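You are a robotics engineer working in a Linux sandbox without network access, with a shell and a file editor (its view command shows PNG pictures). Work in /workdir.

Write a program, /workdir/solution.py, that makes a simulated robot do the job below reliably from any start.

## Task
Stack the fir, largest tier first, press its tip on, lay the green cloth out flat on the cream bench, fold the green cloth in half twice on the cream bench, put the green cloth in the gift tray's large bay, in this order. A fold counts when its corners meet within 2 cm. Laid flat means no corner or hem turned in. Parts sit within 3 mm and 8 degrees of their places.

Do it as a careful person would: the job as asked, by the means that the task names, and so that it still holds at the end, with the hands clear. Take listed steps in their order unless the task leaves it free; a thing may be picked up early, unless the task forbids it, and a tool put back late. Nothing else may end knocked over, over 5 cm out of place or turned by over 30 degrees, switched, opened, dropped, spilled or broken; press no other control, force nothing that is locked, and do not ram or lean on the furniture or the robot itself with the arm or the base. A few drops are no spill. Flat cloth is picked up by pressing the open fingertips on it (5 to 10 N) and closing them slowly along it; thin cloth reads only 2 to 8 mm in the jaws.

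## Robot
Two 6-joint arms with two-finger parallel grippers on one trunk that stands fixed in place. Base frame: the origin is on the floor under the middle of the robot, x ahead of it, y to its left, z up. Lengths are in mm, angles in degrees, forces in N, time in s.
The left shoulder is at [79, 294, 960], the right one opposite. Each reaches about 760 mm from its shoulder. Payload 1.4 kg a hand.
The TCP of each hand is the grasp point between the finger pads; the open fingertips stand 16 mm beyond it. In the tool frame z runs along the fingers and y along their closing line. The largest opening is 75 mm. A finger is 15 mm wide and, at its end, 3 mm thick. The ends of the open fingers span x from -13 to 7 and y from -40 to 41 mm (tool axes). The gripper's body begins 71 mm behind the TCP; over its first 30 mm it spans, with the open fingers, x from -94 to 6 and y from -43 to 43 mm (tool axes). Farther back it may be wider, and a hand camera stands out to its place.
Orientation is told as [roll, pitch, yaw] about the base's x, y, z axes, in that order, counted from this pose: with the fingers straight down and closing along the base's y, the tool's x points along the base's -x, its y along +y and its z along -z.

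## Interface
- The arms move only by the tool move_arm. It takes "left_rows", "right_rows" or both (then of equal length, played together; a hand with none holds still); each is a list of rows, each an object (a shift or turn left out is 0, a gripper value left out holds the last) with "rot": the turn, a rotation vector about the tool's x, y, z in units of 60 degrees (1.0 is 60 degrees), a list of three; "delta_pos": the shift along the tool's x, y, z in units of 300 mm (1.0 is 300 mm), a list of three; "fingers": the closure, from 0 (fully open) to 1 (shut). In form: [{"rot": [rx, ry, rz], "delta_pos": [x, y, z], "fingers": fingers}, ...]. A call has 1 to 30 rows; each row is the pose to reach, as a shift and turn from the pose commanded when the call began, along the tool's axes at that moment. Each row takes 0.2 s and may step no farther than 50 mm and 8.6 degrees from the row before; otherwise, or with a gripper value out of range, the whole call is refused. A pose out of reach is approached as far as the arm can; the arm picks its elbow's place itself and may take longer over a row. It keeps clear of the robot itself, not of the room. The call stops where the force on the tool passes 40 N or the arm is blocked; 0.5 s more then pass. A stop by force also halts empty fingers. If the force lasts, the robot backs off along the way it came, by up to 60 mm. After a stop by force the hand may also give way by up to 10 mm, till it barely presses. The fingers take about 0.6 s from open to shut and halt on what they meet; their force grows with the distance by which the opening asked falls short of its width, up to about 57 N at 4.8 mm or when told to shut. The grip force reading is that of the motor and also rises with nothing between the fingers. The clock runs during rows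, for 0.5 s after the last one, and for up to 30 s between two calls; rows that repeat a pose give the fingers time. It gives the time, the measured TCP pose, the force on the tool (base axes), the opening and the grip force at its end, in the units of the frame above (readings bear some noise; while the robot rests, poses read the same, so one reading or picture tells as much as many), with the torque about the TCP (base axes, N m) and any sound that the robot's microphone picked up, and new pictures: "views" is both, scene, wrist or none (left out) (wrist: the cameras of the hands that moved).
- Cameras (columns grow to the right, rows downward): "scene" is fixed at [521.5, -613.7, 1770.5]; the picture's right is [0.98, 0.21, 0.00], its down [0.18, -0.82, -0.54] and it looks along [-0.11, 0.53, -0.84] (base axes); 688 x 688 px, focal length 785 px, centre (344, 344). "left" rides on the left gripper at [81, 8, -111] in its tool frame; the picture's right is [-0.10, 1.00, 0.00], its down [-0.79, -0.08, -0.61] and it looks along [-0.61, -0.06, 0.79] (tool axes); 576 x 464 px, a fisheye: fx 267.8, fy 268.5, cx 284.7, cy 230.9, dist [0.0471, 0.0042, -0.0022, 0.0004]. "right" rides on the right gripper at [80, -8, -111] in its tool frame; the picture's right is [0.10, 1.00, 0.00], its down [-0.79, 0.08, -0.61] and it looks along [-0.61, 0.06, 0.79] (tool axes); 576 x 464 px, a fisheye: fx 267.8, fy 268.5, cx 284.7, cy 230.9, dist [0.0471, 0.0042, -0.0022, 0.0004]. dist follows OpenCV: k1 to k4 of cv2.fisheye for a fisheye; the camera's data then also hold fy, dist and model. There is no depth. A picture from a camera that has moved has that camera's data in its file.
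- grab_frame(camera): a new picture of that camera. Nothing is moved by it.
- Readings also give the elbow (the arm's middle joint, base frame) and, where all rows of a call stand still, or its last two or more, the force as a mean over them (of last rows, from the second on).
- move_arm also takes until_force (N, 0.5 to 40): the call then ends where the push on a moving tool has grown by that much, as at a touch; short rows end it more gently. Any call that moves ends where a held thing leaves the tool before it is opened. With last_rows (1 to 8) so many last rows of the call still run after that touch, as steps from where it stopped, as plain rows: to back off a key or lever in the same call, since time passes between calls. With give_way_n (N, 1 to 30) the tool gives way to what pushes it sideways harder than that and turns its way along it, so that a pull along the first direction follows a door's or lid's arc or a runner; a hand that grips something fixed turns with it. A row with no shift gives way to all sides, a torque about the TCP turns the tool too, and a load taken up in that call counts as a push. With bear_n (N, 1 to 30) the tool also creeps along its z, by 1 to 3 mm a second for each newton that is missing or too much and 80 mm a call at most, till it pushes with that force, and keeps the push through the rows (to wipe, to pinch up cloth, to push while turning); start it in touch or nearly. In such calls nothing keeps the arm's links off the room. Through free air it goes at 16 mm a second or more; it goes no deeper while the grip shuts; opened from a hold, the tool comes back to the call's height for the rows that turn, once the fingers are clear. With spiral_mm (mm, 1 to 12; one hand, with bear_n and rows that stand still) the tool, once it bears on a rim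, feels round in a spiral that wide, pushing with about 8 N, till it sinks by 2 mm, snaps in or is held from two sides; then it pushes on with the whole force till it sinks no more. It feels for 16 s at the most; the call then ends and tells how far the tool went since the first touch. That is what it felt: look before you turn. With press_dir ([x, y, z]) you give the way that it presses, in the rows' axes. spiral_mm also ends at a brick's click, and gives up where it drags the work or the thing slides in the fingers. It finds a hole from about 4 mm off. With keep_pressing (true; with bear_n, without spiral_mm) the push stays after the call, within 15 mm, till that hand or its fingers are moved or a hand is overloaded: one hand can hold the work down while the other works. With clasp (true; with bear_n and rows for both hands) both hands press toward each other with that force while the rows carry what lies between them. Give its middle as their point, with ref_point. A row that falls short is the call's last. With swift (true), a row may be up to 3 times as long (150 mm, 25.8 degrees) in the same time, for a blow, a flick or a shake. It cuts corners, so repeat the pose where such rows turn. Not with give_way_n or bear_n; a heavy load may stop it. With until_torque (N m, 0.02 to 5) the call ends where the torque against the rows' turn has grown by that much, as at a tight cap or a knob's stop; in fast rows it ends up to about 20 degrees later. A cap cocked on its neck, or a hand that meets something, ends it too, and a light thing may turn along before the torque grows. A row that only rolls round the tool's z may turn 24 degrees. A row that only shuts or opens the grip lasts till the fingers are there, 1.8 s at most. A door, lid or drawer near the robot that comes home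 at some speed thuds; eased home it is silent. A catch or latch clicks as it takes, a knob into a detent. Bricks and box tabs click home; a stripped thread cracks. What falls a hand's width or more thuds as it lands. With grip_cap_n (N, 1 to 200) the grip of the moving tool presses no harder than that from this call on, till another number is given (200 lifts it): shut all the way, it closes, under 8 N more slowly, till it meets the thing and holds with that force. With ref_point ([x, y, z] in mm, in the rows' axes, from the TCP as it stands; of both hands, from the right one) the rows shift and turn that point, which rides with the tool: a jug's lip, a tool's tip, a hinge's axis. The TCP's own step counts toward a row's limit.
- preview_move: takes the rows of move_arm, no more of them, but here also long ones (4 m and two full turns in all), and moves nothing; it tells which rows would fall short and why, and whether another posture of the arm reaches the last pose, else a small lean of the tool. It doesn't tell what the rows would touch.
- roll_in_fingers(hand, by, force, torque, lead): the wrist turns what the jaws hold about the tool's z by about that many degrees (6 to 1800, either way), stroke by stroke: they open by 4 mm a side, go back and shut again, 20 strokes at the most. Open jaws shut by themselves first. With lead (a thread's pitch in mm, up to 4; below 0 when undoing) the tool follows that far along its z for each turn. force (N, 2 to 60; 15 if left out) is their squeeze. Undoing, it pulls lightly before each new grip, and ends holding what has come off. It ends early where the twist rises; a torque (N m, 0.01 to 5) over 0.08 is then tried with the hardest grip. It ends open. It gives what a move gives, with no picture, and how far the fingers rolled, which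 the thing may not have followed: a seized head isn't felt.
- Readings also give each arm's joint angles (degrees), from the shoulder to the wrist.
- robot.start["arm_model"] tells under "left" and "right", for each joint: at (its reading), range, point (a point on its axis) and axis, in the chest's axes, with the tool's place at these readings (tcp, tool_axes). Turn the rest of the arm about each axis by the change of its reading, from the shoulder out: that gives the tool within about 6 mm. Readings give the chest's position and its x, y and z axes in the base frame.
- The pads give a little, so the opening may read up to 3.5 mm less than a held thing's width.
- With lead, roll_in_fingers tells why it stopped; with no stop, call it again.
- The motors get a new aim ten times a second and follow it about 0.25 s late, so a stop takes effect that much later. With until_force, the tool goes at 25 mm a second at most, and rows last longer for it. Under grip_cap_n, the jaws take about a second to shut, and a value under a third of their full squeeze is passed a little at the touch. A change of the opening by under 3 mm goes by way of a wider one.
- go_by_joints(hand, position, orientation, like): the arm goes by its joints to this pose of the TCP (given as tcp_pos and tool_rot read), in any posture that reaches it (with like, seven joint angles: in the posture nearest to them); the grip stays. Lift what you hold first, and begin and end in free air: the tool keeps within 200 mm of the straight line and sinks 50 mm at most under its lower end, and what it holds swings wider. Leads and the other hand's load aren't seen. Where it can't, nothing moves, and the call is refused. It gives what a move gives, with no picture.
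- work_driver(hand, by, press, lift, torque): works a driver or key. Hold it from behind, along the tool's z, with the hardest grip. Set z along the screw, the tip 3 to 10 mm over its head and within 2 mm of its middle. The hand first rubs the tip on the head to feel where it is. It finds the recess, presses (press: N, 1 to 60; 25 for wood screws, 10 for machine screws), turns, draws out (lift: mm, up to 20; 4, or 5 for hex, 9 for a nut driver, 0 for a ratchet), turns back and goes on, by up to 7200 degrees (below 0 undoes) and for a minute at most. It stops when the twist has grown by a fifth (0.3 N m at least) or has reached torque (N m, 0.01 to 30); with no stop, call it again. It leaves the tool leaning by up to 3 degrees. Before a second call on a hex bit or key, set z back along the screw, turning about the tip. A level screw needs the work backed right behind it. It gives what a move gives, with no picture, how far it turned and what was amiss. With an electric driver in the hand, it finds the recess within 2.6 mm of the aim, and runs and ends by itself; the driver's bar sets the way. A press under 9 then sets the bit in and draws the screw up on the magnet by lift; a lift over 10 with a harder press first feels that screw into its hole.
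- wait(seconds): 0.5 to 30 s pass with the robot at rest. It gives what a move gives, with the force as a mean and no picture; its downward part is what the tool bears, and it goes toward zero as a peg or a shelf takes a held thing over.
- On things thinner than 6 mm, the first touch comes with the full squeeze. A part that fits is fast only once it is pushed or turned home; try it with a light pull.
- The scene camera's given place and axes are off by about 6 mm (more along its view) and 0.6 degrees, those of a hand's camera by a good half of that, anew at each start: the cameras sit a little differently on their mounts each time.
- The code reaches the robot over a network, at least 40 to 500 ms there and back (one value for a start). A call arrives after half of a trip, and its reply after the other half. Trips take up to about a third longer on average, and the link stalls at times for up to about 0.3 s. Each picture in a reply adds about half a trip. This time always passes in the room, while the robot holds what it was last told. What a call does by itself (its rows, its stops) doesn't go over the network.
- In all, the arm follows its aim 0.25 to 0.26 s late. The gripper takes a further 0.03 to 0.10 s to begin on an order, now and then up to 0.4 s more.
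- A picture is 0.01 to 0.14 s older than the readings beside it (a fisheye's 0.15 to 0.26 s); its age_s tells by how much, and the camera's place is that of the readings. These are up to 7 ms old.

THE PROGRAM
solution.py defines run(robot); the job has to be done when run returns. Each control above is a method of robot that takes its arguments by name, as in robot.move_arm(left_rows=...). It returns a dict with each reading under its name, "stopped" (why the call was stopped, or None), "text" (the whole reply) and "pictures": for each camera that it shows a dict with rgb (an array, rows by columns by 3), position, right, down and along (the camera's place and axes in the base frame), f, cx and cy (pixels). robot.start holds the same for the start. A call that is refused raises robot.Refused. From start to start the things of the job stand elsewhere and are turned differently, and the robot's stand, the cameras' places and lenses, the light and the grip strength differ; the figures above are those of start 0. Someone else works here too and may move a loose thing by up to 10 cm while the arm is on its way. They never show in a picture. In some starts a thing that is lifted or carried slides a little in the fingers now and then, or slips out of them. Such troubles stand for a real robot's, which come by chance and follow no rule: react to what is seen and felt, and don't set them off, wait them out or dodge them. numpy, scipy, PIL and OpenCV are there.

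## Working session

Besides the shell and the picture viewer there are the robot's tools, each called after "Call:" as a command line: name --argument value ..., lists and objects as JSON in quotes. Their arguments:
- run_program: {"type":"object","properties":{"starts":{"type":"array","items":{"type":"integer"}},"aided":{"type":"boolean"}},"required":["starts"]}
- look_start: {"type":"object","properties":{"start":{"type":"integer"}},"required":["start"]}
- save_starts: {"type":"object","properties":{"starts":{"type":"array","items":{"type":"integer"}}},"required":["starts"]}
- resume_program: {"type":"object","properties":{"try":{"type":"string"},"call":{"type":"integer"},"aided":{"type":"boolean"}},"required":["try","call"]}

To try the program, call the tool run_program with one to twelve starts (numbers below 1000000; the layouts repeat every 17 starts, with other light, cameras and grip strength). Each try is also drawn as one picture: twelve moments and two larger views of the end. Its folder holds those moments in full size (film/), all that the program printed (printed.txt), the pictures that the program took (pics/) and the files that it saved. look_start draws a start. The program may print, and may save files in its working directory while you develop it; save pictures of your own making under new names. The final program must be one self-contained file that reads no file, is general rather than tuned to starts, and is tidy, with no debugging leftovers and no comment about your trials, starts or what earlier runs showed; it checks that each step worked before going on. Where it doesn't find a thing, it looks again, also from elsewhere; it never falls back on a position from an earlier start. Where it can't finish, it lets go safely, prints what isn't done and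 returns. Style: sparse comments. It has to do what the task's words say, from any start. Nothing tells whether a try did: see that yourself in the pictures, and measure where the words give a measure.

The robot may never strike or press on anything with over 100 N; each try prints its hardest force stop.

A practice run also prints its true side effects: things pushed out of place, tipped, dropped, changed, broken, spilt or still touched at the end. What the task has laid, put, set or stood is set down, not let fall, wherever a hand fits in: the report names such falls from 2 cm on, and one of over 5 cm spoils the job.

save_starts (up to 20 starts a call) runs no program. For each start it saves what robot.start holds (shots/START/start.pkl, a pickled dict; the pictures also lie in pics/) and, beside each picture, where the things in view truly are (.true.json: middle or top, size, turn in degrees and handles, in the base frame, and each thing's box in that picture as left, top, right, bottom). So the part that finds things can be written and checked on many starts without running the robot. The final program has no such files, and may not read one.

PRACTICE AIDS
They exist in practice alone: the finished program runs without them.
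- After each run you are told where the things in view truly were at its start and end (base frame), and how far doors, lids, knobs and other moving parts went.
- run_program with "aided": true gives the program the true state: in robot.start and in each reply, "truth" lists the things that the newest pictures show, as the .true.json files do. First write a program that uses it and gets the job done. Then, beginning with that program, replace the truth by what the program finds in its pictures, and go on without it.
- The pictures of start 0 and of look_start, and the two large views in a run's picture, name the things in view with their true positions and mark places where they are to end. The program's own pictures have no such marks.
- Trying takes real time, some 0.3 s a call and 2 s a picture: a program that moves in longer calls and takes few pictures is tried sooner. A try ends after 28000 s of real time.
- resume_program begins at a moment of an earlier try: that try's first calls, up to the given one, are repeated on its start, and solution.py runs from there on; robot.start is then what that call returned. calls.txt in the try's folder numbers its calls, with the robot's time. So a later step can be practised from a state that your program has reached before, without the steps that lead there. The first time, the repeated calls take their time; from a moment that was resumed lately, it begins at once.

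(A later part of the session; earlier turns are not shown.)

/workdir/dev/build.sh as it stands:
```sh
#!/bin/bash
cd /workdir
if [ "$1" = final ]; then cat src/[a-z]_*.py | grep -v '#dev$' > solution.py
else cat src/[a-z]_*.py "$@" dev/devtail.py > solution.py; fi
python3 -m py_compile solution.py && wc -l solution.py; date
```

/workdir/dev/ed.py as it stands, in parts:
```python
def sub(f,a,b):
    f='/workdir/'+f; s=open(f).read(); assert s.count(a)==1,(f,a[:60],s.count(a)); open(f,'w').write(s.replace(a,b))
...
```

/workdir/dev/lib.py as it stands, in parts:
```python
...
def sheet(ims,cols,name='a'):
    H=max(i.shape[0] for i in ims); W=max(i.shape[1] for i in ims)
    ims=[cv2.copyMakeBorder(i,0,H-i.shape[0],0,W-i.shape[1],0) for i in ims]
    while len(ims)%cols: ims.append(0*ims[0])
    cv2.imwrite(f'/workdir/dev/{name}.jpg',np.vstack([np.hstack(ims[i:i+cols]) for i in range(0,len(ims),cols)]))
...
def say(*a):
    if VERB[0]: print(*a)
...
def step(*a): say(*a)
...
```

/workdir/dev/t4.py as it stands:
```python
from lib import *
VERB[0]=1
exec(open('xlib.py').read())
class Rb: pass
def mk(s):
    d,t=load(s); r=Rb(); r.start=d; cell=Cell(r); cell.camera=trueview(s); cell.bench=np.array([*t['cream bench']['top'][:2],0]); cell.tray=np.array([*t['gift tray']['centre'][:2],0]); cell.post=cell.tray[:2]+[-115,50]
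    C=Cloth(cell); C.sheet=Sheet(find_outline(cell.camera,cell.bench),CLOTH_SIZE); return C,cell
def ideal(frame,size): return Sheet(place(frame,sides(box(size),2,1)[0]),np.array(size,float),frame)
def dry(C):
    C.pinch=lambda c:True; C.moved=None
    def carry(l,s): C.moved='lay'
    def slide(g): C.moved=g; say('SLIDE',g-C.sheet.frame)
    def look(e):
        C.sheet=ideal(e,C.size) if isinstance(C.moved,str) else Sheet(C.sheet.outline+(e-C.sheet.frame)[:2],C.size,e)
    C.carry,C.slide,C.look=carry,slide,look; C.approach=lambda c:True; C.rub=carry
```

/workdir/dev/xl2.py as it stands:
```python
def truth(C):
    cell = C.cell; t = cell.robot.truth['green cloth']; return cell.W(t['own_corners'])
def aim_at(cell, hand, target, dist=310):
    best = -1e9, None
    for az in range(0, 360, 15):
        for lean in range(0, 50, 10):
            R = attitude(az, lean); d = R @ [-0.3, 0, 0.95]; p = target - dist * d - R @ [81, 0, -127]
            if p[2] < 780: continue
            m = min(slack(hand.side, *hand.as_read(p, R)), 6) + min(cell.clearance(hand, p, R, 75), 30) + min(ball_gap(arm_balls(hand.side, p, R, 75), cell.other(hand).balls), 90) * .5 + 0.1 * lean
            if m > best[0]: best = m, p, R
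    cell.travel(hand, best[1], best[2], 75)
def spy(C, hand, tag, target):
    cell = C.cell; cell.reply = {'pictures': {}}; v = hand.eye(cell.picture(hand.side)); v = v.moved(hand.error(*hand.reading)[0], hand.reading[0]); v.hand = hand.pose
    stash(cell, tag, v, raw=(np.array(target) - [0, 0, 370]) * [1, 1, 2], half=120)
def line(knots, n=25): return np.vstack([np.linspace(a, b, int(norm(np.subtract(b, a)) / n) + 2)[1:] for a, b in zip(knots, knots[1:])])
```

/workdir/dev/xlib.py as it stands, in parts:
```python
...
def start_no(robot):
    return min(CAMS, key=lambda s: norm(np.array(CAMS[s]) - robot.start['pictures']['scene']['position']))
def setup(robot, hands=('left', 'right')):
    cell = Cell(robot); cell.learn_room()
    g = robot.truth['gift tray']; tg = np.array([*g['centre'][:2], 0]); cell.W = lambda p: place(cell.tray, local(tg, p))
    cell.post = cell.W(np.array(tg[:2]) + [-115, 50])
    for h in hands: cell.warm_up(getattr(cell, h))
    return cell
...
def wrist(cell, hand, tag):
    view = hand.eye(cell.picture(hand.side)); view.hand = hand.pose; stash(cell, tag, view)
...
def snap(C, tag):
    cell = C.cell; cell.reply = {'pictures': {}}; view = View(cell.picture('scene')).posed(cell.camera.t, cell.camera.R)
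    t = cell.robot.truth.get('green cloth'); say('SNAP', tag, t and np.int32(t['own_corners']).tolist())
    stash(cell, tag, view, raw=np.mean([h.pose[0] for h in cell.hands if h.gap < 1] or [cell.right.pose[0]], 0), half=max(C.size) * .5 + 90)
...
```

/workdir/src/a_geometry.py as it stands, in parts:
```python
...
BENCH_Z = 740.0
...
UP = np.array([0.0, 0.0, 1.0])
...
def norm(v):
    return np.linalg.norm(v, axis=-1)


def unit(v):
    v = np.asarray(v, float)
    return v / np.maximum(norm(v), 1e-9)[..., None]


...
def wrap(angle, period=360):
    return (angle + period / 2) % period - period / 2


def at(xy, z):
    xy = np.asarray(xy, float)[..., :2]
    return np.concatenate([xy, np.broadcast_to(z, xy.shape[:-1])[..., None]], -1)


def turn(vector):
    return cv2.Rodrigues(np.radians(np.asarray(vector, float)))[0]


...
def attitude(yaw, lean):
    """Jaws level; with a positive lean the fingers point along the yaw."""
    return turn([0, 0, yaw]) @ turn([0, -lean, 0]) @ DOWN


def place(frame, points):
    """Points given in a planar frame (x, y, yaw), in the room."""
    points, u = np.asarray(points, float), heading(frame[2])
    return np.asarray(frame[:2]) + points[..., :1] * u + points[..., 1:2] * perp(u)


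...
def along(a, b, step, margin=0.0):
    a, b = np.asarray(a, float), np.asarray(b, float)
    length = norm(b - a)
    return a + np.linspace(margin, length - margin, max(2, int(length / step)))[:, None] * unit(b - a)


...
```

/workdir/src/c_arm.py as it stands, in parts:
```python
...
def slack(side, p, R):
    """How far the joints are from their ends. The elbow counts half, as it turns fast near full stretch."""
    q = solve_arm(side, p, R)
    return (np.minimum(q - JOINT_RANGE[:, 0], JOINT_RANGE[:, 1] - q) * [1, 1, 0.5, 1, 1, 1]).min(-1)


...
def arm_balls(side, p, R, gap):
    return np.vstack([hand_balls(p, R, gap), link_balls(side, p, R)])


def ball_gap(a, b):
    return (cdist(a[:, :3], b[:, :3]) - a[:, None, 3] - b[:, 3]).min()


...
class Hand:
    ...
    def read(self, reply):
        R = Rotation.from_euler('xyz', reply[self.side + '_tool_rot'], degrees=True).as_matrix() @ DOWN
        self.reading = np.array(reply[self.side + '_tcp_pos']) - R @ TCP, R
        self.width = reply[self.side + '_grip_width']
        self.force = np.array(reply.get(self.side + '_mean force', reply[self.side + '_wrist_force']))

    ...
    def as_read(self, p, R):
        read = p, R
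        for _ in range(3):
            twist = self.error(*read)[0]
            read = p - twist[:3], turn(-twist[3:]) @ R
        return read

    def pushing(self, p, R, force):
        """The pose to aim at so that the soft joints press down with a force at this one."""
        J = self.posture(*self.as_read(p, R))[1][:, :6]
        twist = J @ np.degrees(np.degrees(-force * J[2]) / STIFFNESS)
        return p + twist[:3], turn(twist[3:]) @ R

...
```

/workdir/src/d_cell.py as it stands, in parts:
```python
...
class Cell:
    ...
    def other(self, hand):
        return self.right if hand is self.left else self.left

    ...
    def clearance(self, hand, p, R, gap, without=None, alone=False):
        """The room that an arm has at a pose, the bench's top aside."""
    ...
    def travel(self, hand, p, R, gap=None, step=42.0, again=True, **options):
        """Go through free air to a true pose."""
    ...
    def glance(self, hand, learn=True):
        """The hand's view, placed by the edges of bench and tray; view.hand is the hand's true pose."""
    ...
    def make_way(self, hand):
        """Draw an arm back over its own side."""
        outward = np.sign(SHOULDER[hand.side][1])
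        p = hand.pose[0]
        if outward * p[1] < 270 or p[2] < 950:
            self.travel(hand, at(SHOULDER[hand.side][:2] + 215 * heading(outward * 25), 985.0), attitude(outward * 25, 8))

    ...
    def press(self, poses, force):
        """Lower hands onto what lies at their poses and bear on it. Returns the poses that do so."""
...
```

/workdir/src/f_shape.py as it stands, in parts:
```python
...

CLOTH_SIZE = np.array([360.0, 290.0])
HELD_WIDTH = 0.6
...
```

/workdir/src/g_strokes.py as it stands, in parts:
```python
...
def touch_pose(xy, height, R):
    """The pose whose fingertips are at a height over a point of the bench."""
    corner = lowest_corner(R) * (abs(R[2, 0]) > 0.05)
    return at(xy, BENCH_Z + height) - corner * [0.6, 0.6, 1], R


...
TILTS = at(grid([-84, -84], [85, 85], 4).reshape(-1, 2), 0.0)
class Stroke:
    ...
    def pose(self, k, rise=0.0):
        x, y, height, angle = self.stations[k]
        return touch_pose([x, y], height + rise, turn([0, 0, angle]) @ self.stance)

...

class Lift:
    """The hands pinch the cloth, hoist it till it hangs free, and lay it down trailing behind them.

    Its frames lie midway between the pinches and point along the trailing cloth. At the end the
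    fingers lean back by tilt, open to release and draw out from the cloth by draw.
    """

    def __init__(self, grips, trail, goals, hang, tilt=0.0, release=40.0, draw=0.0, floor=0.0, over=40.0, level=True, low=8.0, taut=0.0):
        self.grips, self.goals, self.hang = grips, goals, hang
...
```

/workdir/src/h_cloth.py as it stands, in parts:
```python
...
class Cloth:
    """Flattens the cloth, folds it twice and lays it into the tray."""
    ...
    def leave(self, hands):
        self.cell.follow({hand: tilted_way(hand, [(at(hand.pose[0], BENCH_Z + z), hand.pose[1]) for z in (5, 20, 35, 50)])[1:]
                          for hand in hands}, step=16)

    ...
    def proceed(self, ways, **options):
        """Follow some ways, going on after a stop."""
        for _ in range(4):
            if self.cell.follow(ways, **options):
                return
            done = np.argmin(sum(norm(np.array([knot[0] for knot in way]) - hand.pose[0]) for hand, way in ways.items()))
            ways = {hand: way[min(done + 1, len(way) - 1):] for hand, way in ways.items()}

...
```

View /workdir/dev/a.jpg

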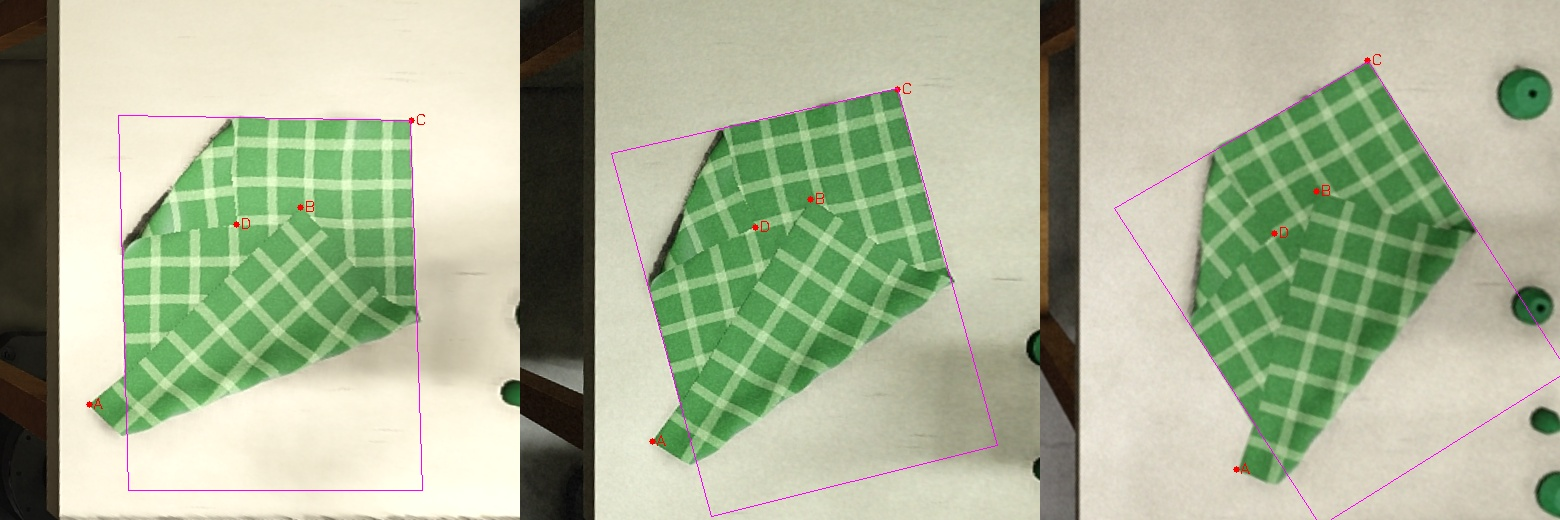

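```bash
cd /workdir; cp -r src dev/src_v2; cd dev; cat ed.py; python3 - <<'E'
exec(open('/workdir/dev/ed.py').read())
sub('src/f_shape.py','np.array([360.0, 290.0])','np.array([372.0, 298.0])')
sub('src/g_strokes.py','''class Lift:''','''def finger_choices(cell, hand, track, apart):
    """Ways for a shut hand's tip along a track, leaning to the side that apart names, as (merit, poses, spheres)."""
    tilts = TILTS[(norm(TILTS) < 56) & (TILTS % 8 == 0).all(1)]
    turns, found = Rotation.from_rotvec(tilts, degrees=True).as_matrix(), []
    for yaw in range(-150, 181, 30):
        stances = turns @ attitude(yaw, 0)
        spare = np.array([np.minimum(*(slack(hand.side, at(xy, BENCH_Z + z), stances) for z in (0, 40))) for xy in track])
        for splay in (0, 16, 32) if apart.any() else (0,):
            lean = wish = splay * np.cross(UP, at(apart, 0.0))
            for _ in range(2):
                best = (np.minimum(spare, 9) - 0.1 * cdist(lean, tilts)).argmax(1)
                lean = gaussian_filter1d(tilts[best], 0.8, axis=0, mode='nearest')
            if spare[np.arange(len(track)), best].min() < 5:
                continue
            poses = [touch_pose(xy, 1.0, turn(tilt) @ attitude(yaw, 0)) for xy, tilt in zip(track, lean)]
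            room = min(cell.clearance(hand, *pose, 0, alone=True) for pose in poses)
            if room > 10:
                merit = 0.3 * min(room, 25) - 0.1 * norm(lean).max() - 0.1 * norm(lean - wish).max() - 0.005 * abs(yaw)
                found.append((merit, poses, [arm_balls(hand.side, *pose, 0) for pose in poses]))
    return found


def finger_ways(cell, tracks):
    """Give one or two tracks on the bench to the shut hands. Returns their poses, or None."""
    options = []
    for hands in (cell.hands, cell.hands[::-1]):
        choices = [finger_choices(cell, hand, track, unit(track - other)) for hand, track, other in zip(hands, tracks, tracks[::-1])]
        for option in itertools.product(*choices):
            merits, ways, balls = zip(*option)
            room = min(ball_gap(*pair) for pair in zip(*balls)) if len(ways) > 1 else 50
            if room > 25:
                options.append((sum(merits) + 0.2 * min(room, 50), dict(zip(hands, ways))))
    for _, ways in sorted(options, key=lambda option: -option[0]):
        if all(slack(hand.side, *hand.as_read(*pose)) > 2 for hand, way in ways.items() for pose in way):
            return ways
    return None


class Lift:''')
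E
cat > x7.py <<'E'
def touch_down(C, ways, forces):
    cell = C.cell; cell.make_way(cell.other(list(ways)[0]))
    for h, way in ways.items():
        cell.travel(h, way[0][0] + 40 * UP, way[0][1], 0, views='wrist'); cell.glance(h)
    sink = {}
    for h, f in zip(ways, forces):
        sink[h] = cell.press({h: ways[h][0]}, f)[h][0] - ways[h][0][0]
    return sink
def rub2(C, ways, forces, sink, a, b, step=12):
    cell = C.cell
    for k in range(a, b, 3):
        C.proceed({h: [h.pushing(p + sink[h], R, f) for p, R in ways[h][k:min(k + 3, b)]] for h, f in zip(ways, forces)}, step=step, rest=2)
        for h, f in zip(ways, forces):
            lack = 0.35 * (f - h.force[2]) + 0.3 * (ways[h][min(k + 3, b) - 1][0][2] + sink[h][2] - h.pose[0][2])
            sink[h] = sink[h] - np.clip(lack, -2, 3) * UP
def frames_between(knots, n=30):
    legs = [np.linspace(a, b, int(norm((np.array(b) - a) * [1, 1, 3]) / n) + 2)[1:] for a, b in zip(knots, knots[1:])]
    return np.vstack([knots[:1]] + legs), np.cumsum([1] + [len(l) for l in legs])
def drape_near(C, spots, yaw, y0):
    cell = C.cell; f = C.sheet.frame.copy(); f[2] = wrap(f[2], 180); spots = np.array(spots, float); mid = spots.mean(0)
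    start = np.array([*place(f, mid), f[2]]); edge = cell.bench[0] - 290; spots -= mid
    rear = -place([0, 0, yaw], spots)[:, 0].min()
    for x in range(int(max(edge + 20, 215)), 300, 10):
        end = np.array([edge + 15 + 186 + mid[0], y0 + mid[1], 0.])
        F, ends = frames_between([start, np.array([x + rear, y0 + mid[1] - 10, yaw]), end])
        ways = finger_ways(cell, [np.array([place(g, s) for g in F]) for s in spots])
        if ways: break
    say('NOTE drape x', x)
    if DRY: return
    sink = touch_down(C, ways, (9, 9)); rub2(C, ways, (9, 9), sink, 1, ends[1]); snap(C, 'hang'); cell.robot.wait(seconds=2); snap(C, 'wait')
    rub2(C, ways, (9, 9), sink, ends[1], ends[2]); C.leave(list(ways)); C.look(np.array([*place(end, -mid), 0]))
def drape_left(C, deep):
    cell = C.cell; S = C.sheet; edge = cell.bench[1] + 450; spot = place(S.frame * [1, 1, 0], [-10, 149 - deep - 15])
    F, ends = frames_between([at(spot, 0.), np.array([spot[0], edge - 15, 0]), at(spot, 0.)])
    ways = finger_ways(cell, [F[:, :2]])
    sink = touch_down(C, ways, (9,)); rub2(C, ways, (9,), sink, 1, ends[1]); snap(C, 'hang')
    rub2(C, ways, (9,), sink, ends[1], ends[2]); C.leave(list(ways)); C.look(S.frame)
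def sweep(C, frac, force, over):
    cell = C.cell; S = C.sheet; fl = S.flaps[0]; n = fl.normal; crease = fl.corner - fl.depth * n
    a, b = crease - frac * fl.depth * n, fl.corner + over * n; track = along(a, b, 25)
    for back in (110, 150, 80):
        ways = finger_ways(cell, [np.tile(crease - (fl.depth + back) * n, (len(track), 1)), track])
        if ways: break
    sink = touch_down(C, ways, (10, force)); h = len(track) // 2; hand = list(ways)[1]
    rub2(C, ways, (10, force), sink, 1, h); wrist(cell, hand, 'mid'); rub2(C, ways, (10, force), sink, h, len(track)); C.leave(list(ways)); C.look(S.frame)
DRY = False
def cloth_job(C, v):
    step('n'); drape_near(C, *[([[160, -120], [160, 15]], 0), ([[160, -120], [112, 75]], -14), ([[160, -120], [150, 30]], -20)][v % 3], 130)
    if DRY: return
    step('d')
    if v < 6: drape_left(C, (130, 190)[v // 3])
    else: sweep(C, *[(0.75, 3, 10), (0.3, 3, 10), (0.75, 6, -15)][(v - 6) // 2])
def experiment(robot):
    v = (start_no(robot) - 5) // 17
    cell = setup(robot); C = Cloth(cell); C.look(); cloth_job(C, v)
E
python3 - <<'E'
from t4 import *
exec(open('x7.py').read()); DRY=True
for v in range(3):
    C,cell=mk(5); t=time.time(); cloth_job(C,v); print(time.time()-t)
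E
```

```text
def sub(f,a,b):
    f='/workdir/'+f; s=open(f).read(); assert s.count(a)==1,(f,a[:60],s.count(a)); open(f,'w').write(s.replace(a,b))
def between(f,a,b,new):
    f='/workdir/'+f; s=open(f).read(); assert s.count(a)==1,(f,a,s.count(a)); i=s.index(a); j=s.index(b,i) if b else len(s); open(f,'w').write(s[:i]+new+s[j:])
n
NOTE drape x 215
2.500291347503662
n
NOTE drape x 215
1.8966882228851318
n
NOTE drape x 215
1.977308750152588
```

```bash
cd /workdir/dev; ./build.sh dev/xlib.py dev/xl2.py dev/x7.py
```

```text
1923 solution.py
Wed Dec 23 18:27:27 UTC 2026
```

Call:
run_program --starts '[5,22,39,56,73,90,107,124,141,158,175,192]' --aided true

```text
start 5: the program ran to its end; ended at 105 s after 48 calls; force stops 0; side effects: none; picture: runs/022_start5/film.png
truly, at the start (base frame, mm): largest fir tier middle [279.0, -166.0, 748.0], turned -103.0 degrees; large fir tier middle [584.0, -195.0, 748.0], turned -146.0 degrees; middle fir tier middle [373.0, -122.0, 748.0], turned 84.0 degrees; small fir tier middle [365.0, -205.0, 748.0], turned 163.0 degrees; smallest fir tier middle [511.0, -167.0, 748.0], turned 164.0 degrees; fir tip middle [296.0, -99.0, 755.0], turned 82.0 degrees; green cloth middle [413.0, 158.0, 742.0], its own corners [[284.0, 326.0, 741.0], [481.0, 115.0, 742.0], [568.0, 4.0, 741.0], [464.0, 179.0, 741.0]], 64% lying open; cream bench top [457.0, -95.0, 740.0], turned -90.0 degrees; gift tray's large bay top [432.0, -390.0, 745.0], turned -90.0 degrees; fir tree foot middle [267.0, -340.0, 809.0], turned -90.0 degrees; gift tray middle [382.0, -390.0, 755.0], turned -90.0 degrees
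truly, at the end (base frame, mm): largest fir tier middle [279.0, -166.0, 748.0], turned -103.0 degrees; large fir tier middle [584.0, -195.0, 748.0], turned -146.0 degrees; middle fir tier middle [373.0, -122.0, 748.0], turned 84.0 degrees; small fir tier middle [365.0, -205.0, 748.0], turned 163.0 degrees; smallest fir tier middle [511.0, -167.0, 748.0], turned 164.0 degrees; fir tip middle [296.0, -99.0, 755.0], turned 82.0 degrees; green cloth middle [377.0, 168.0, 743.0], its own corners [[279.0, 337.0, 741.0], [344.0, 106.0, 743.0], [556.0, 44.0, 741.0], [414.0, 198.0, 741.0]], 64% lying open; cream bench top [457.0, -95.0, 740.0], turned -90.0 degrees; gift tray's large bay top [432.0, -390.0, 745.0], turned -90.0 degrees; fir tree foot middle [267.0, -340.0, 809.0], turned -90.0 degrees; gift tray middle [382.0, -390.0, 755.0], turned -90.0 degrees

start 22: the program ran to its end; ended at 110 s after 48 calls; force stops 0; side effects: none; picture: runs/022_start22/film.png
truly, at the start (base frame, mm): largest fir tier middle [279.0, -166.0, 748.0], turned -103.0 degrees; large fir tier middle [584.0, -195.0, 748.0], turned -146.0 degrees; middle fir tier middle [373.0, -122.0, 748.0], turned 84.0 degrees; small fir tier middle [365.0, -205.0, 748.0], turned 163.0 degrees; smallest fir tier middle [511.0, -167.0, 748.0], turned 164.0 degrees; fir tip middle [296.0, -99.0, 755.0], turned 82.0 degrees; green cloth middle [413.0, 158.0, 742.0], its own corners [[284.0, 326.0, 741.0], [481.0, 115.0, 742.0], [568.0, 4.0, 741.0], [464.0, 179.0, 741.0]], 64% lying open; cream bench top [457.0, -95.0, 740.0], turned -90.0 degrees; gift tray's large bay top [432.0, -390.0, 745.0], turned -90.0 degrees; fir tree foot middle [267.0, -340.0, 809.0], turned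 -90.0 degrees; gift tray middle [382.0, -390.0, 755.0], turned -90.0 degrees
truly, at the end (base frame, mm): largest fir tier middle [279.0, -166.0, 748.0], turned -103.0 degrees; large fir tier middle [584.0, -195.0, 748.0], turned -146.0 degrees; middle fir tier middle [374.0, -122.0, 748.0], turned 84.0 degrees; small fir tier middle [365.0, -205.0, 748.0], turned 163.0 degrees; smallest fir tier middle [511.0, -167.0, 748.0], turned 164.0 degrees; fir tip middle [247.0, -111.0, 755.0], turned 85.0 degrees; green cloth middle [350.0, 173.0, 743.0], its own corners [[258.0, 361.0, 741.0], [145.0, 88.0, 735.0], [518.0, 18.0, 741.0], [418.0, 188.0, 741.0]], 80% lying open; cream bench top [457.0, -95.0, 740.0], turned -90.0 degrees; gift tray's large bay top [432.0, -390.0, 745.0], turned -90.0 degrees; fir tree foot middle [267.0, -340.0, 809.0], turned -90.0 degrees; gift tray middle [382.0, -390.0, 755.0], turned -90.0 degrees

start 39: the program ran to its end; ended at 106 s after 49 calls; force stops 0; side effects: none; picture: runs/022_start39/film.png
truly, at the start (base frame, mm): largest fir tier middle [279.0, -166.0, 748.0], turned -103.0 degrees; large fir tier middle [584.0, -195.0, 748.0], turned -146.0 degrees; middle fir tier middle [373.0, -122.0, 748.0], turned 84.0 degrees; small fir tier middle [365.0, -205.0, 748.0], turned 163.0 degrees; smallest fir tier middle [511.0, -167.0, 748.0], turned 164.0 degrees; fir tip middle [296.0, -99.0, 755.0], turned 82.0 degrees; green cloth middle [413.0, 158.0, 742.0], its own corners [[284.0, 326.0, 741.0], [481.0, 115.0, 742.0], [568.0, 4.0, 741.0], [464.0, 179.0, 741.0]], 64% lying open; cream bench top [457.0, -95.0, 740.0], turned -90.0 degrees; gift tray's large bay top [432.0, -390.0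, 745.0], turned -90.0 degrees; fir tree foot middle [267.0, -340.0, 809.0], turned -90.0 degrees; gift tray middle [382.0, -390.0, 755.0], turned -90.0 degrees
truly, at the end (base frame, mm): largest fir tier middle [279.0, -166.0, 748.0], turned -103.0 degrees; large fir tier middle [584.0, -195.0, 748.0], turned -146.0 degrees; middle fir tier middle [373.0, -122.0, 748.0], turned 84.0 degrees; small fir tier middle [365.0, -205.0, 748.0], turned 163.0 degrees; smallest fir tier middle [511.0, -167.0, 748.0], turned 164.0 degrees; fir tip middle [296.0, -99.0, 755.0], turned 82.0 degrees; green cloth middle [378.0, 173.0, 742.0], its own corners [[285.0, 334.0, 742.0], [447.0, 119.0, 743.0], [558.0, 57.0, 741.0], [478.0, 343.0, 741.0]], 69% lying open; cream bench top [457.0, -95.0, 740.0], turned -90.0 degrees; gift tray's large bay top [432.0, -390.0, 745.0], turned -90.0 degrees; fir tree foot middle [267.0, -340.0, 809.0], turned -90.0 degrees; gift tray middle [382.0, -390.0, 755.0], turned -90.0 degrees

start 56: the program ran to its end; ended at 121 s after 55 calls; force stops 0; side effects: none; picture: runs/022_start56/film.png
truly, at the start (base frame, mm): largest fir tier middle [279.0, -166.0, 748.0], turned -103.0 degrees; large fir tier middle [584.0, -195.0, 748.0], turned -146.0 degrees; middle fir tier middle [373.0, -122.0, 748.0], turned 84.0 degrees; small fir tier middle [365.0, -205.0, 748.0], turned 163.0 degrees; smallest fir tier middle [511.0, -167.0, 748.0], turned 164.0 degrees; fir tip middle [296.0, -99.0, 755.0], turned 82.0 degrees; green cloth middle [413.0, 158.0, 742.0], its own corners [[284.0, 326.0, 741.0], [481.0, 115.0, 742.0], [568.0, 4.0, 741.0], [464.0, 179.0, 741.0]], 64% lying open; cream bench top [457.0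, -95.0, 740.0], turned -90.0 degrees; gift tray's large bay top [432.0, -390.0, 745.0], turned -90.0 degrees; fir tree foot middle [267.0, -340.0, 809.0], turned -90.0 degrees; gift tray middle [382.0, -390.0, 755.0], turned -90.0 degrees
truly, at the end (base frame, mm): largest fir tier middle [279.0, -166.0, 748.0], turned -103.0 degrees; large fir tier middle [584.0, -195.0, 748.0], turned -146.0 degrees; middle fir tier middle [374.0, -122.0, 748.0], turned 84.0 degrees; small fir tier middle [365.0, -205.0, 748.0], turned 163.0 degrees; smallest fir tier middle [511.0, -167.0, 748.0], turned 164.0 degrees; fir tip middle [252.0, -111.0, 755.0], turned 81.0 degrees; green cloth middle [367.0, 171.0, 742.0], its own corners [[314.0, 322.0, 741.0], [440.0, 102.0, 743.0], [546.0, 62.0, 741.0], [463.0, 346.0, 741.0]], 67% lying open; cream bench top [457.0, -95.0, 740.0], turned -90.0 degrees; gift tray's large bay top [432.0, -390.0, 745.0], turned -90.0 degrees; fir tree foot middle [267.0, -340.0, 809.0], turned -90.0 degrees

start 73: the program ran to its end; ended at 110 s after 50 calls; force stops 0; side effects: none; picture: runs/022_start73/film.png
truly, at the start (base frame, mm): largest fir tier middle [279.0, -166.0, 748.0], turned -103.0 degrees; large fir tier middle [584.0, -195.0, 748.0], turned -146.0 degrees; middle fir tier middle [373.0, -122.0, 748.0], turned 84.0 degrees; small fir tier middle [365.0, -205.0, 748.0], turned 163.0 degrees; smallest fir tier middle [511.0, -167.0, 748.0], turned 164.0 degrees; fir tip middle [296.0, -99.0, 755.0], turned 82.0 degrees; green cloth middle [413.0, 158.0, 742.0], its own corners [[284.0, 326.0, 741.0], [481.0, 115.0, 742.0], [568.0, 4.0, 741.0], [464.0, 179.0, 741.0]], 64% lying open; cream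 bench top [457.0, -95.0, 740.0], turned -90.0 degrees; gift tray's large bay top [432.0, -390.0, 745.0], turned -90.0 degrees; fir tree foot middle [267.0, -340.0, 809.0], turned -90.0 degrees; gift tray middle [382.0, -390.0, 755.0], turned -90.0 degrees
truly, at the end (base frame, mm): largest fir tier middle [279.0, -166.0, 748.0], turned -103.0 degrees; large fir tier middle [584.0, -195.0, 748.0], turned -146.0 degrees; middle fir tier middle [373.0, -122.0, 748.0], turned 84.0 degrees; small fir tier middle [365.0, -205.0, 748.0], turned 163.0 degrees; smallest fir tier middle [511.0, -167.0, 748.0], turned 164.0 degrees; fir tip middle [296.0, -99.0, 755.0], turned 82.0 degrees; green cloth middle [352.0, 170.0, 743.0], its own corners [[293.0, 353.0, 741.0], [157.0, 87.0, 740.0], [530.0, 33.0, 741.0], [470.0, 327.0, 741.0]], 78% lying open; cream bench top [457.0, -95.0, 740.0], turned -90.0 degrees; gift tray's large bay top [432.0, -390.0, 745.0], turned -90.0 degrees; fir tree foot middle [267.0, -340.0, 809.0], turned -90.0 degrees

start 90: the program ran to its end; ended at 104 s after 48 calls; force stops 0; side effects: none; picture: runs/022_start90/film.png
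truly, at the start (base frame, mm): largest fir tier middle [279.0, -166.0, 748.0], turned -103.0 degrees; large fir tier middle [584.0, -195.0, 748.0], turned -146.0 degrees; middle fir tier middle [373.0, -122.0, 748.0], turned 84.0 degrees; small fir tier middle [365.0, -205.0, 748.0], turned 163.0 degrees; smallest fir tier middle [511.0, -167.0, 748.0], turned 164.0 degrees; fir tip middle [296.0, -99.0, 755.0], turned 82.0 degrees; green cloth middle [413.0, 158.0, 742.0], its own corners [[284.0, 326.0, 741.0], [481.0, 115.0, 742.0], [568.0, 4.0, 741.0], [464.0, 179.0, 741.0]], 64% lying open; cream bench top [457.0, -95.0, 740.0], turned -90.0 degrees; gift tray's large bay top [432.0, -390.0, 745.0], turned -90.0 degrees; fir tree foot middle [267.0, -340.0, 809.0], turned -90.0 degrees; gift tray middle [382.0, -390.0, 755.0], turned -90.0 degrees
truly, at the end (base frame, mm): largest fir tier middle [279.0, -166.0, 748.0], turned -103.0 degrees; large fir tier middle [584.0, -195.0, 748.0], turned -146.0 degrees; middle fir tier middle [373.0, -122.0, 748.0], turned 84.0 degrees; small fir tier middle [365.0, -205.0, 748.0], turned 163.0 degrees; smallest fir tier middle [511.0, -167.0, 748.0], turned 164.0 degrees; fir tip middle [257.0, -109.0, 755.0], turned 84.0 degrees; green cloth middle [367.0, 186.0, 743.0], its own corners [[269.0, 346.0, 745.0], [443.0, 126.0, 743.0], [544.0, 72.0, 741.0], [463.0, 358.0, 741.0]], 66% lying open; cream bench top [457.0, -95.0, 740.0], turned -90.0 degrees; gift tray's large bay top [432.0, -390.0, 745.0], turned -90.0 degrees; fir tree foot middle [267.0, -340.0, 809.0], turned -90.0 degrees; gift tray middle [382.0, -390.0, 755.0], turned -90.0 degrees

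start 107: the program ran to its end; ended at 89 s after 36 calls; force stops 0; side effects: none; picture: runs/022_start107/film.png
truly, at the start (base frame, mm): largest fir tier middle [279.0, -166.0, 748.0], turned -103.0 degrees; large fir tier middle [584.0, -195.0, 748.0], turned -146.0 degrees; middle fir tier middle [373.0, -122.0, 748.0], turned 84.0 degrees; small fir tier middle [365.0, -205.0, 748.0], turned 163.0 degrees; smallest fir tier middle [511.0, -167.0, 748.0], turned 164.0 degrees; fir tip middle [296.0, -99.0, 755.0], turned 82.0 degrees; green cloth middle [413.0, 158.0, 742.0], its own corners [[284.0, 326.0, 741.0], [481.0, 115.0, 742.0], [568.0, 4.0, 741.0], [464.0, 179.0, 741.0]], 64% lying open; cream bench top [457.0, -95.0, 740.0], turned -90.0 degrees; gift tray's large bay top [432.0, -390.0, 745.0], turned -90.0 degrees; fir tree foot middle [267.0, -340.0, 809.0], turned -90.0 degrees; gift tray middle [382.0, -390.0, 755.0], turned -90.0 degrees
truly, at the end (base frame, mm): largest fir tier middle [279.0, -166.0, 748.0], turned -103.0 degrees; large fir tier middle [584.0, -195.0, 748.0], turned -146.0 degrees; middle fir tier middle [373.0, -122.0, 748.0], turned 84.0 degrees; small fir tier middle [365.0, -205.0, 748.0], turned 163.0 degrees; smallest fir tier middle [511.0, -167.0, 748.0], turned 164.0 degrees; fir tip middle [296.0, -99.0, 755.0], turned 82.0 degrees; green cloth middle [375.0, 140.0, 742.0], its own corners [[211.0, 301.0, 748.0], [426.0, 110.0, 757.0], [534.0, -17.0, 741.0], [435.0, 153.0, 741.0]], 69% lying open; cream bench top [457.0, -95.0, 740.0], turned -90.0 degrees; gift tray's large bay top [432.0, -390.0, 745.0], turned -90.0 degrees; fir tree foot middle [267.0, -340.0, 809.0], turned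 -90.0 degrees
TypeError: 'NoneType' object is not iterable

start 124: the program ran to its end; ended at 111 s after 50 calls; force stops 0; side effects: none; picture: runs/022_start124/film.png
truly, at the start (base frame, mm): largest fir tier middle [279.0, -166.0, 748.0], turned -103.0 degrees; large fir tier middle [584.0, -195.0, 748.0], turned -146.0 degrees; middle fir tier middle [373.0, -122.0, 748.0], turned 84.0 degrees; small fir tier middle [365.0, -205.0, 748.0], turned 163.0 degrees; smallest fir tier middle [511.0, -167.0, 748.0], turned 164.0 degrees; fir tip middle [296.0, -99.0, 755.0], turned 82.0 degrees; green cloth middle [413.0, 158.0, 742.0], its own corners [[284.0, 326.0, 741.0], [481.0, 115.0, 742.0], [568.0, 4.0, 741.0], [464.0, 179.0, 741.0]], 64% lying open; cream bench top [457.0, -95.0, 740.0], turned -90.0 degrees; gift tray's large bay top [432.0, -390.0, 745.0], turned -90.0 degrees; fir tree foot middle [267.0, -340.0, 809.0], turned -90.0 degrees; gift tray middle [382.0, -390.0, 755.0], turned -90.0 degrees
truly, at the end (base frame, mm): largest fir tier middle [279.0, -166.0, 748.0], turned -103.0 degrees; large fir tier middle [584.0, -195.0, 748.0], turned -146.0 degrees; middle fir tier middle [373.0, -122.0, 748.0], turned 84.0 degrees; small fir tier middle [365.0, -205.0, 748.0], turned 163.0 degrees; smallest fir tier middle [511.0, -167.0, 748.0], turned 164.0 degrees; fir tip middle [296.0, -99.0, 755.0], turned 82.0 degrees; green cloth middle [367.0, 126.0, 741.0], its own corners [[206.0, 297.0, 741.0], [163.0, 5.0, 741.0], [528.0, -34.0, 741.0], [561.0, 231.0, 758.0]], 96% lying open; cream bench top [457.0, -95.0, 740.0], turned -90.0 degrees; gift tray's large bay top [432.0, -390.0, 745.0], turned -90.0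 degrees; fir tree foot middle [267.0, -340.0, 809.0], turned -90.0 degrees

start 141: the program ran to its end; ended at 80 s after 34 calls; force stops 0; side effects: none; picture: runs/022_start141/film.png
truly, at the start (base frame, mm): largest fir tier middle [279.0, -166.0, 748.0], turned -103.0 degrees; large fir tier middle [584.0, -195.0, 748.0], turned -146.0 degrees; middle fir tier middle [373.0, -122.0, 748.0], turned 84.0 degrees; small fir tier middle [365.0, -205.0, 748.0], turned 163.0 degrees; smallest fir tier middle [511.0, -167.0, 748.0], turned 164.0 degrees; fir tip middle [296.0, -99.0, 755.0], turned 82.0 degrees; green cloth middle [413.0, 158.0, 742.0], its own corners [[284.0, 326.0, 741.0], [481.0, 115.0, 742.0], [568.0, 4.0, 741.0], [464.0, 179.0, 741.0]], 64% lying open; cream bench top [457.0, -95.0, 740.0], turned -90.0 degrees; gift tray's large bay top [432.0, -390.0, 745.0], turned -90.0 degrees; fir tree foot middle [267.0, -340.0, 809.0], turned -90.0 degrees; gift tray middle [382.0, -390.0, 755.0], turned -90.0 degrees
truly, at the end (base frame, mm): largest fir tier middle [279.0, -166.0, 748.0], turned -103.0 degrees; large fir tier middle [584.0, -195.0, 748.0], turned -146.0 degrees; middle fir tier middle [373.0, -122.0, 748.0], turned 84.0 degrees; small fir tier middle [365.0, -205.0, 748.0], turned 163.0 degrees; smallest fir tier middle [511.0, -167.0, 748.0], turned 164.0 degrees; fir tip middle [296.0, -99.0, 755.0], turned 82.0 degrees; green cloth middle [382.0, 143.0, 742.0], its own corners [[257.0, 320.0, 741.0], [445.0, 94.0, 743.0], [534.0, -15.0, 741.0], [437.0, 160.0, 741.0]], 67% lying open; cream bench top [457.0, -95.0, 740.0], turned -90.0 degrees; gift tray's large bay top [432.0, -390.0,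 745.0], turned -90.0 degrees; fir tree foot middle [267.0, -340.0, 809.0], turned -90.0 degrees
TypeError: 'NoneType' object is not iterable

start 158: the program ran to its end; ended at 81 s after 36 calls; force stops 0; side effects: none; picture: runs/022_start158/film.png
truly, at the start (base frame, mm): largest fir tier middle [279.0, -166.0, 748.0], turned -103.0 degrees; large fir tier middle [584.0, -195.0, 748.0], turned -146.0 degrees; middle fir tier middle [373.0, -122.0, 748.0], turned 84.0 degrees; small fir tier middle [365.0, -205.0, 748.0], turned 163.0 degrees; smallest fir tier middle [511.0, -167.0, 748.0], turned 164.0 degrees; fir tip middle [296.0, -99.0, 755.0], turned 82.0 degrees; green cloth middle [413.0, 158.0, 742.0], its own corners [[284.0, 326.0, 741.0], [481.0, 115.0, 742.0], [568.0, 4.0, 741.0], [464.0, 179.0, 741.0]], 64% lying open; cream bench top [457.0, -95.0, 740.0], turned -90.0 degrees; gift tray's large bay top [432.0, -390.0, 745.0], turned -90.0 degrees; fir tree foot middle [267.0, -340.0, 809.0], turned -90.0 degrees; gift tray middle [382.0, -390.0, 755.0], turned -90.0 degrees
truly, at the end (base frame, mm): largest fir tier middle [279.0, -166.0, 748.0], turned -103.0 degrees; large fir tier middle [584.0, -195.0, 748.0], turned -146.0 degrees; middle fir tier middle [373.0, -122.0, 748.0], turned 84.0 degrees; small fir tier middle [365.0, -205.0, 748.0], turned 163.0 degrees; smallest fir tier middle [511.0, -167.0, 748.0], turned 164.0 degrees; fir tip middle [296.0, -99.0, 755.0], turned 82.0 degrees; green cloth middle [375.0, 144.0, 742.0], its own corners [[215.0, 307.0, 748.0], [307.0, 111.0, 745.0], [535.0, -12.0, 741.0], [436.0, 155.0, 741.0]], 67% lying open; cream bench top [457.0, -95.0, 740.0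], turned -90.0 degrees; gift tray's large bay top [432.0, -390.0, 745.0], turned -90.0 degrees
TypeError: 'NoneType' object is not iterable

start 175: the program ran to its end; ended at 102 s after 48 calls; force stops 0; side effects: none; picture: runs/022_start175/film.png
truly, at the start (base frame, mm): largest fir tier middle [279.0, -166.0, 748.0], turned -103.0 degrees; large fir tier middle [584.0, -195.0, 748.0], turned -146.0 degrees; middle fir tier middle [373.0, -122.0, 748.0], turned 84.0 degrees; small fir tier middle [365.0, -205.0, 748.0], turned 163.0 degrees; smallest fir tier middle [511.0, -167.0, 748.0], turned 164.0 degrees; fir tip middle [296.0, -99.0, 755.0], turned 82.0 degrees; green cloth middle [413.0, 158.0, 742.0], its own corners [[284.0, 326.0, 741.0], [481.0, 115.0, 742.0], [568.0, 4.0, 741.0], [464.0, 179.0, 741.0]], 64% lying open; cream bench top [457.0, -95.0, 740.0], turned -90.0 degrees; gift tray's large bay top [432.0, -390.0, 745.0], turned -90.0 degrees; fir tree foot middle [267.0, -340.0, 809.0], turned -90.0 degrees; gift tray middle [382.0, -390.0, 755.0], turned -90.0 degrees
truly, at the end (base frame, mm): largest fir tier middle [279.0, -166.0, 748.0], turned -103.0 degrees; large fir tier middle [584.0, -195.0, 748.0], turned -146.0 degrees; middle fir tier middle [373.0, -122.0, 748.0], turned 84.0 degrees; small fir tier middle [365.0, -205.0, 748.0], turned 163.0 degrees; smallest fir tier middle [511.0, -167.0, 748.0], turned 164.0 degrees; fir tip middle [296.0, -99.0, 755.0], turned 82.0 degrees; green cloth middle [369.0, 138.0, 741.0], its own corners [[194.0, 296.0, 741.0], [171.0, 4.0, 741.0], [546.0, -7.0, 741.0], [481.0, 228.0, 746.0]], 95% lying open; cream bench top [457.0, -95.0, 740.0],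 turned -90.0 degrees; gift tray's large bay top [432.0, -390.0, 745.0], turned -90.0 degrees; fir tree foot middle [267.0, -340.0, 809.0], turned -90.0 degrees; gift tray middle [382.0, -390.0, 755.0], turned -90.0 degrees

start 192: the program ran to its end; ended at 75 s after 33 calls; force stops 0; side effects: none; picture: runs/022_start192/film.png
truly, at the start (base frame, mm): largest fir tier middle [279.0, -166.0, 748.0], turned -103.0 degrees; large fir tier middle [584.0, -195.0, 748.0], turned -146.0 degrees; middle fir tier middle [373.0, -122.0, 748.0], turned 84.0 degrees; small fir tier middle [365.0, -205.0, 748.0], turned 163.0 degrees; smallest fir tier middle [511.0, -167.0, 748.0], turned 164.0 degrees; fir tip middle [296.0, -99.0, 755.0], turned 82.0 degrees; green cloth middle [413.0, 158.0, 742.0], its own corners [[284.0, 326.0, 741.0], [481.0, 115.0, 742.0], [568.0, 4.0, 741.0], [464.0, 179.0, 741.0]], 64% lying open; cream bench top [457.0, -95.0, 740.0], turned -90.0 degrees; gift tray's large bay top [432.0, -390.0, 745.0], turned -90.0 degrees; fir tree foot middle [267.0, -340.0, 809.0], turned -90.0 degrees; gift tray middle [382.0, -390.0, 755.0], turned -90.0 degrees
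truly, at the end (base frame, mm): largest fir tier middle [279.0, -166.0, 748.0], turned -103.0 degrees; large fir tier middle [584.0, -195.0, 748.0], turned -146.0 degrees; middle fir tier middle [373.0, -122.0, 748.0], turned 84.0 degrees; small fir tier middle [365.0, -205.0, 748.0], turned 163.0 degrees; smallest fir tier middle [511.0, -167.0, 748.0], turned 164.0 degrees; fir tip middle [296.0, -99.0, 755.0], turned 82.0 degrees; green cloth middle [384.0, 148.0, 742.0], its own corners [[263.0, 324.0, 741.0], [448.0, 100.0, 744.0], [533.0, -11.0, 741.0], [431.0, 171.0, 741.0]], 65% lying open; cream bench top [457.0, -95.0, 740.0], turned -90.0 degrees; gift tray's large bay top [432.0, -390.0, 745.0], turned -90.0 degrees
TypeError: 'NoneType' object is not iterable
```

```bash
cd /workdir/dev; python3 film.py 260 6 22:5 22:22 22:56 22:73 22:124 22:175 -t n.wait,n.look,d.look
```

```text
(no output)
```

View /workdir/dev/a.jpg

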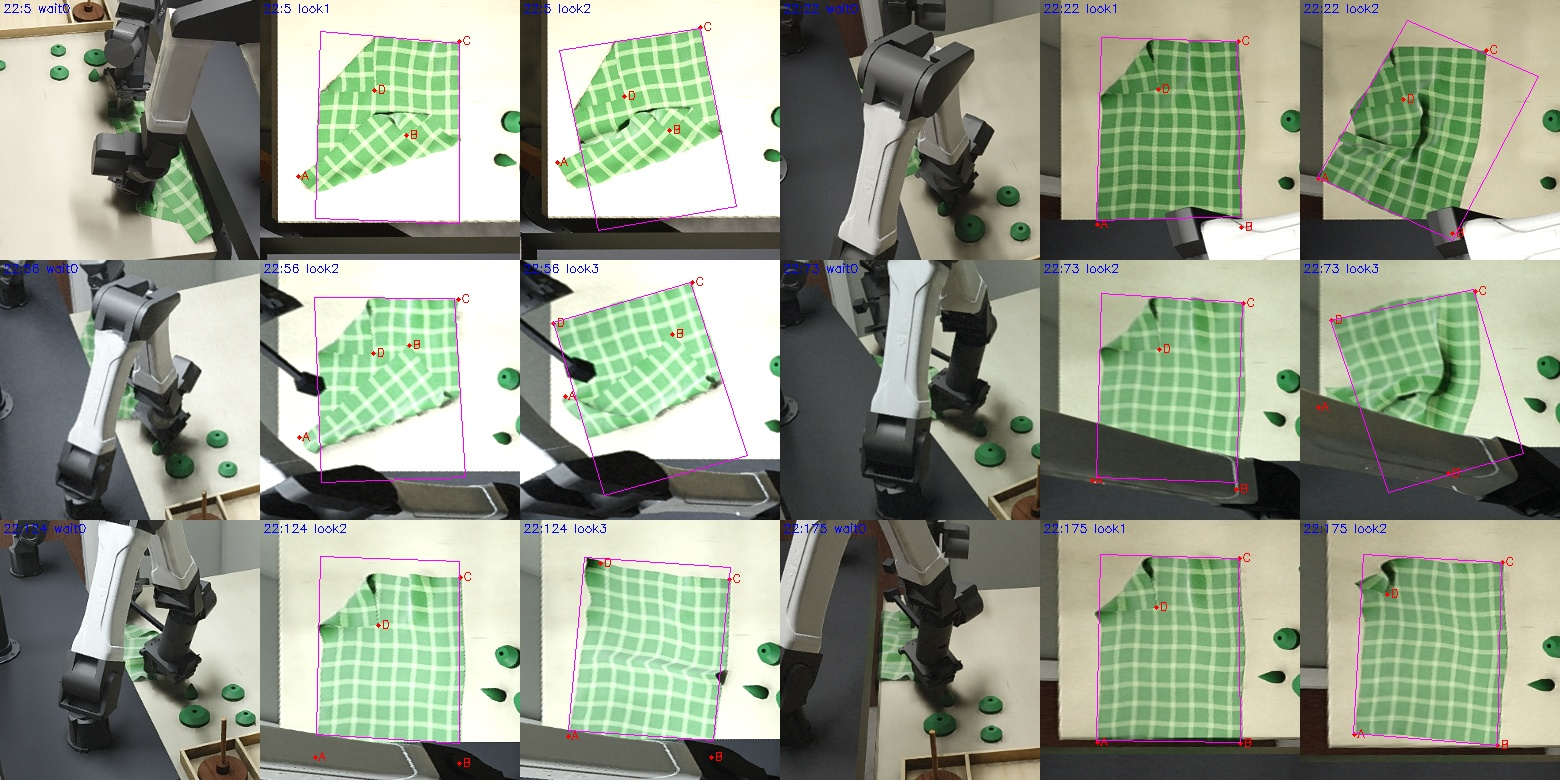

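```bash
cd /workdir/dev; for s in 56 175; do sed -n '/STEP n/,/SNAP wait/p' ../runs/022_start$s/say.txt | grep -v glance | tail -9 | cut -c1-150; done; grep -h "SNAP wait" ../runs/022_start{5,22,39,73,90,107,124,141}/say.txt; grep -c "would meet" ../runs/022*/say.txt | cut -d: -f2 | tr '\n' ' '; python3 film.py 330 5 22:5 22:39 22:90 22:175 22:192 -t n.wait
```

```text
  . 23 l t 55.7 n 11 [479.3 154.3 743. ] e [16. -3. 4.8] F [3.6 0.2 7.3] w 0.0 
  . 24 r t 58.5 n 11 [392.4 25.6 742.7] e [13.3 17.5 17.6] F [2.9 0. 8.6] w 0.0 
  . 24 l t 58.5 n 11 [398.1 143.7 743.3] e [17.8 -4.8 4. ] F [3.2 0.5 8. ] w 0.0 
  . 25 r t 61.4 n 11 [307.4 16.6 744.3] e [12.5 17.9 18. ] F [3. 0.1 7.7] w 0.0 
  . 25 l t 61.4 n 11 [314.1 134.4 743.3] e [16.6 -5.5 2.9] F [3.2 0. 8. ] w 0.0 
  . 26 r t 63.5 n 8 [251.8 10.2 744.9] e [13. 17.9 18.1] F [2.8 -0. 7.4] w 0.0 
  . 26 l t 63.5 n 8 [259.1 128.8 743.5] e [16.9 -5.5 2.6] F [2.8 0.1 8.4] w 0.0 
SNAP hang [[287, 352, 741], [240, 80, 763], [262, -28, 741], [244, 178, 786]]
SNAP wait [[287, 352, 741], [239, 80, 763], [262, -28, 741], [243, 178, 786]]
  . 19 l t 40.0 n 11 [424.7 217.5 742.7] e [16.6 -7.9 6.5] F [3.4 0.7 9.7] w 0.0 
  . 20 r t 42.9 n 11 [368.6 24.7 743.5] e [11.8 15.5 11.3] F [3.5 0.2 8. ] w 0.0 
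  . 20 l t 42.9 n 11 [346.8 208.1 742.7] e [12.5 -8.4 5.6] F [3.2 0.7 7.3] w 0.0 
  . 21 r t 45.8 n 11 [283.4 17.6 744.1] e [14.2 19.3 11.1] F [2.1 -0.1 9.6] w 0.0 
  . 21 l t 45.8 n 11 [274.4 197.3 742.7] e [12.9 -9.8 5.5] F [2.6 0.4 7.6] w 0.0 
  . 22 r t 48.0 n 8 [222.2 10.9 744.6] e [8.5 18.4 9.8] F [2.8 0.6 9.4] w 0.0 
  . 22 l t 48.0 n 8 [225.5 186.9 743.1] e [9.3 -13.1 6.9] F [3.7 1.3 13.4] w 0.0 
SNAP hang [[194, 315, 540], [180, 54, 471], [248, -28, 741], [205, 143, 744]]
SNAP wait [[181, 318, 540], [159, 53, 471], [247, -28, 741], [205, 143, 744]]
SNAP wait [[202, 339, 742], [191, 85, 745], [279, -18, 741], [208, 168, 744]]
SNAP wait [[164, 312, 553], [152, 37, 497], [253, -24, 741], [228, 145, 747]]
SNAP wait [[259, 377, 740], [233, 110, 767], [245, -23, 741], [248, 191, 773]]
SNAP wait [[159, 302, 533], [156, 16, 493], [258, -24, 741], [210, 143, 741]]
SNAP wait [[252, 380, 740], [259, 112, 768], [256, -22, 741], [270, 181, 784]]
SNAP wait [[158, 320, 669], [217, 90, 742], [271, -21, 741], [191, 166, 743]]
SNAP wait [[183, 320, 541], [157, 58, 466], [249, -24, 741], [203, 142, 744]]
SNAP wait [[216, 374, 741], [229, 106, 767], [259, -27, 741], [232, 175, 742]]
0 0 0 0 0 0 0 0 0 0 0 0 
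```

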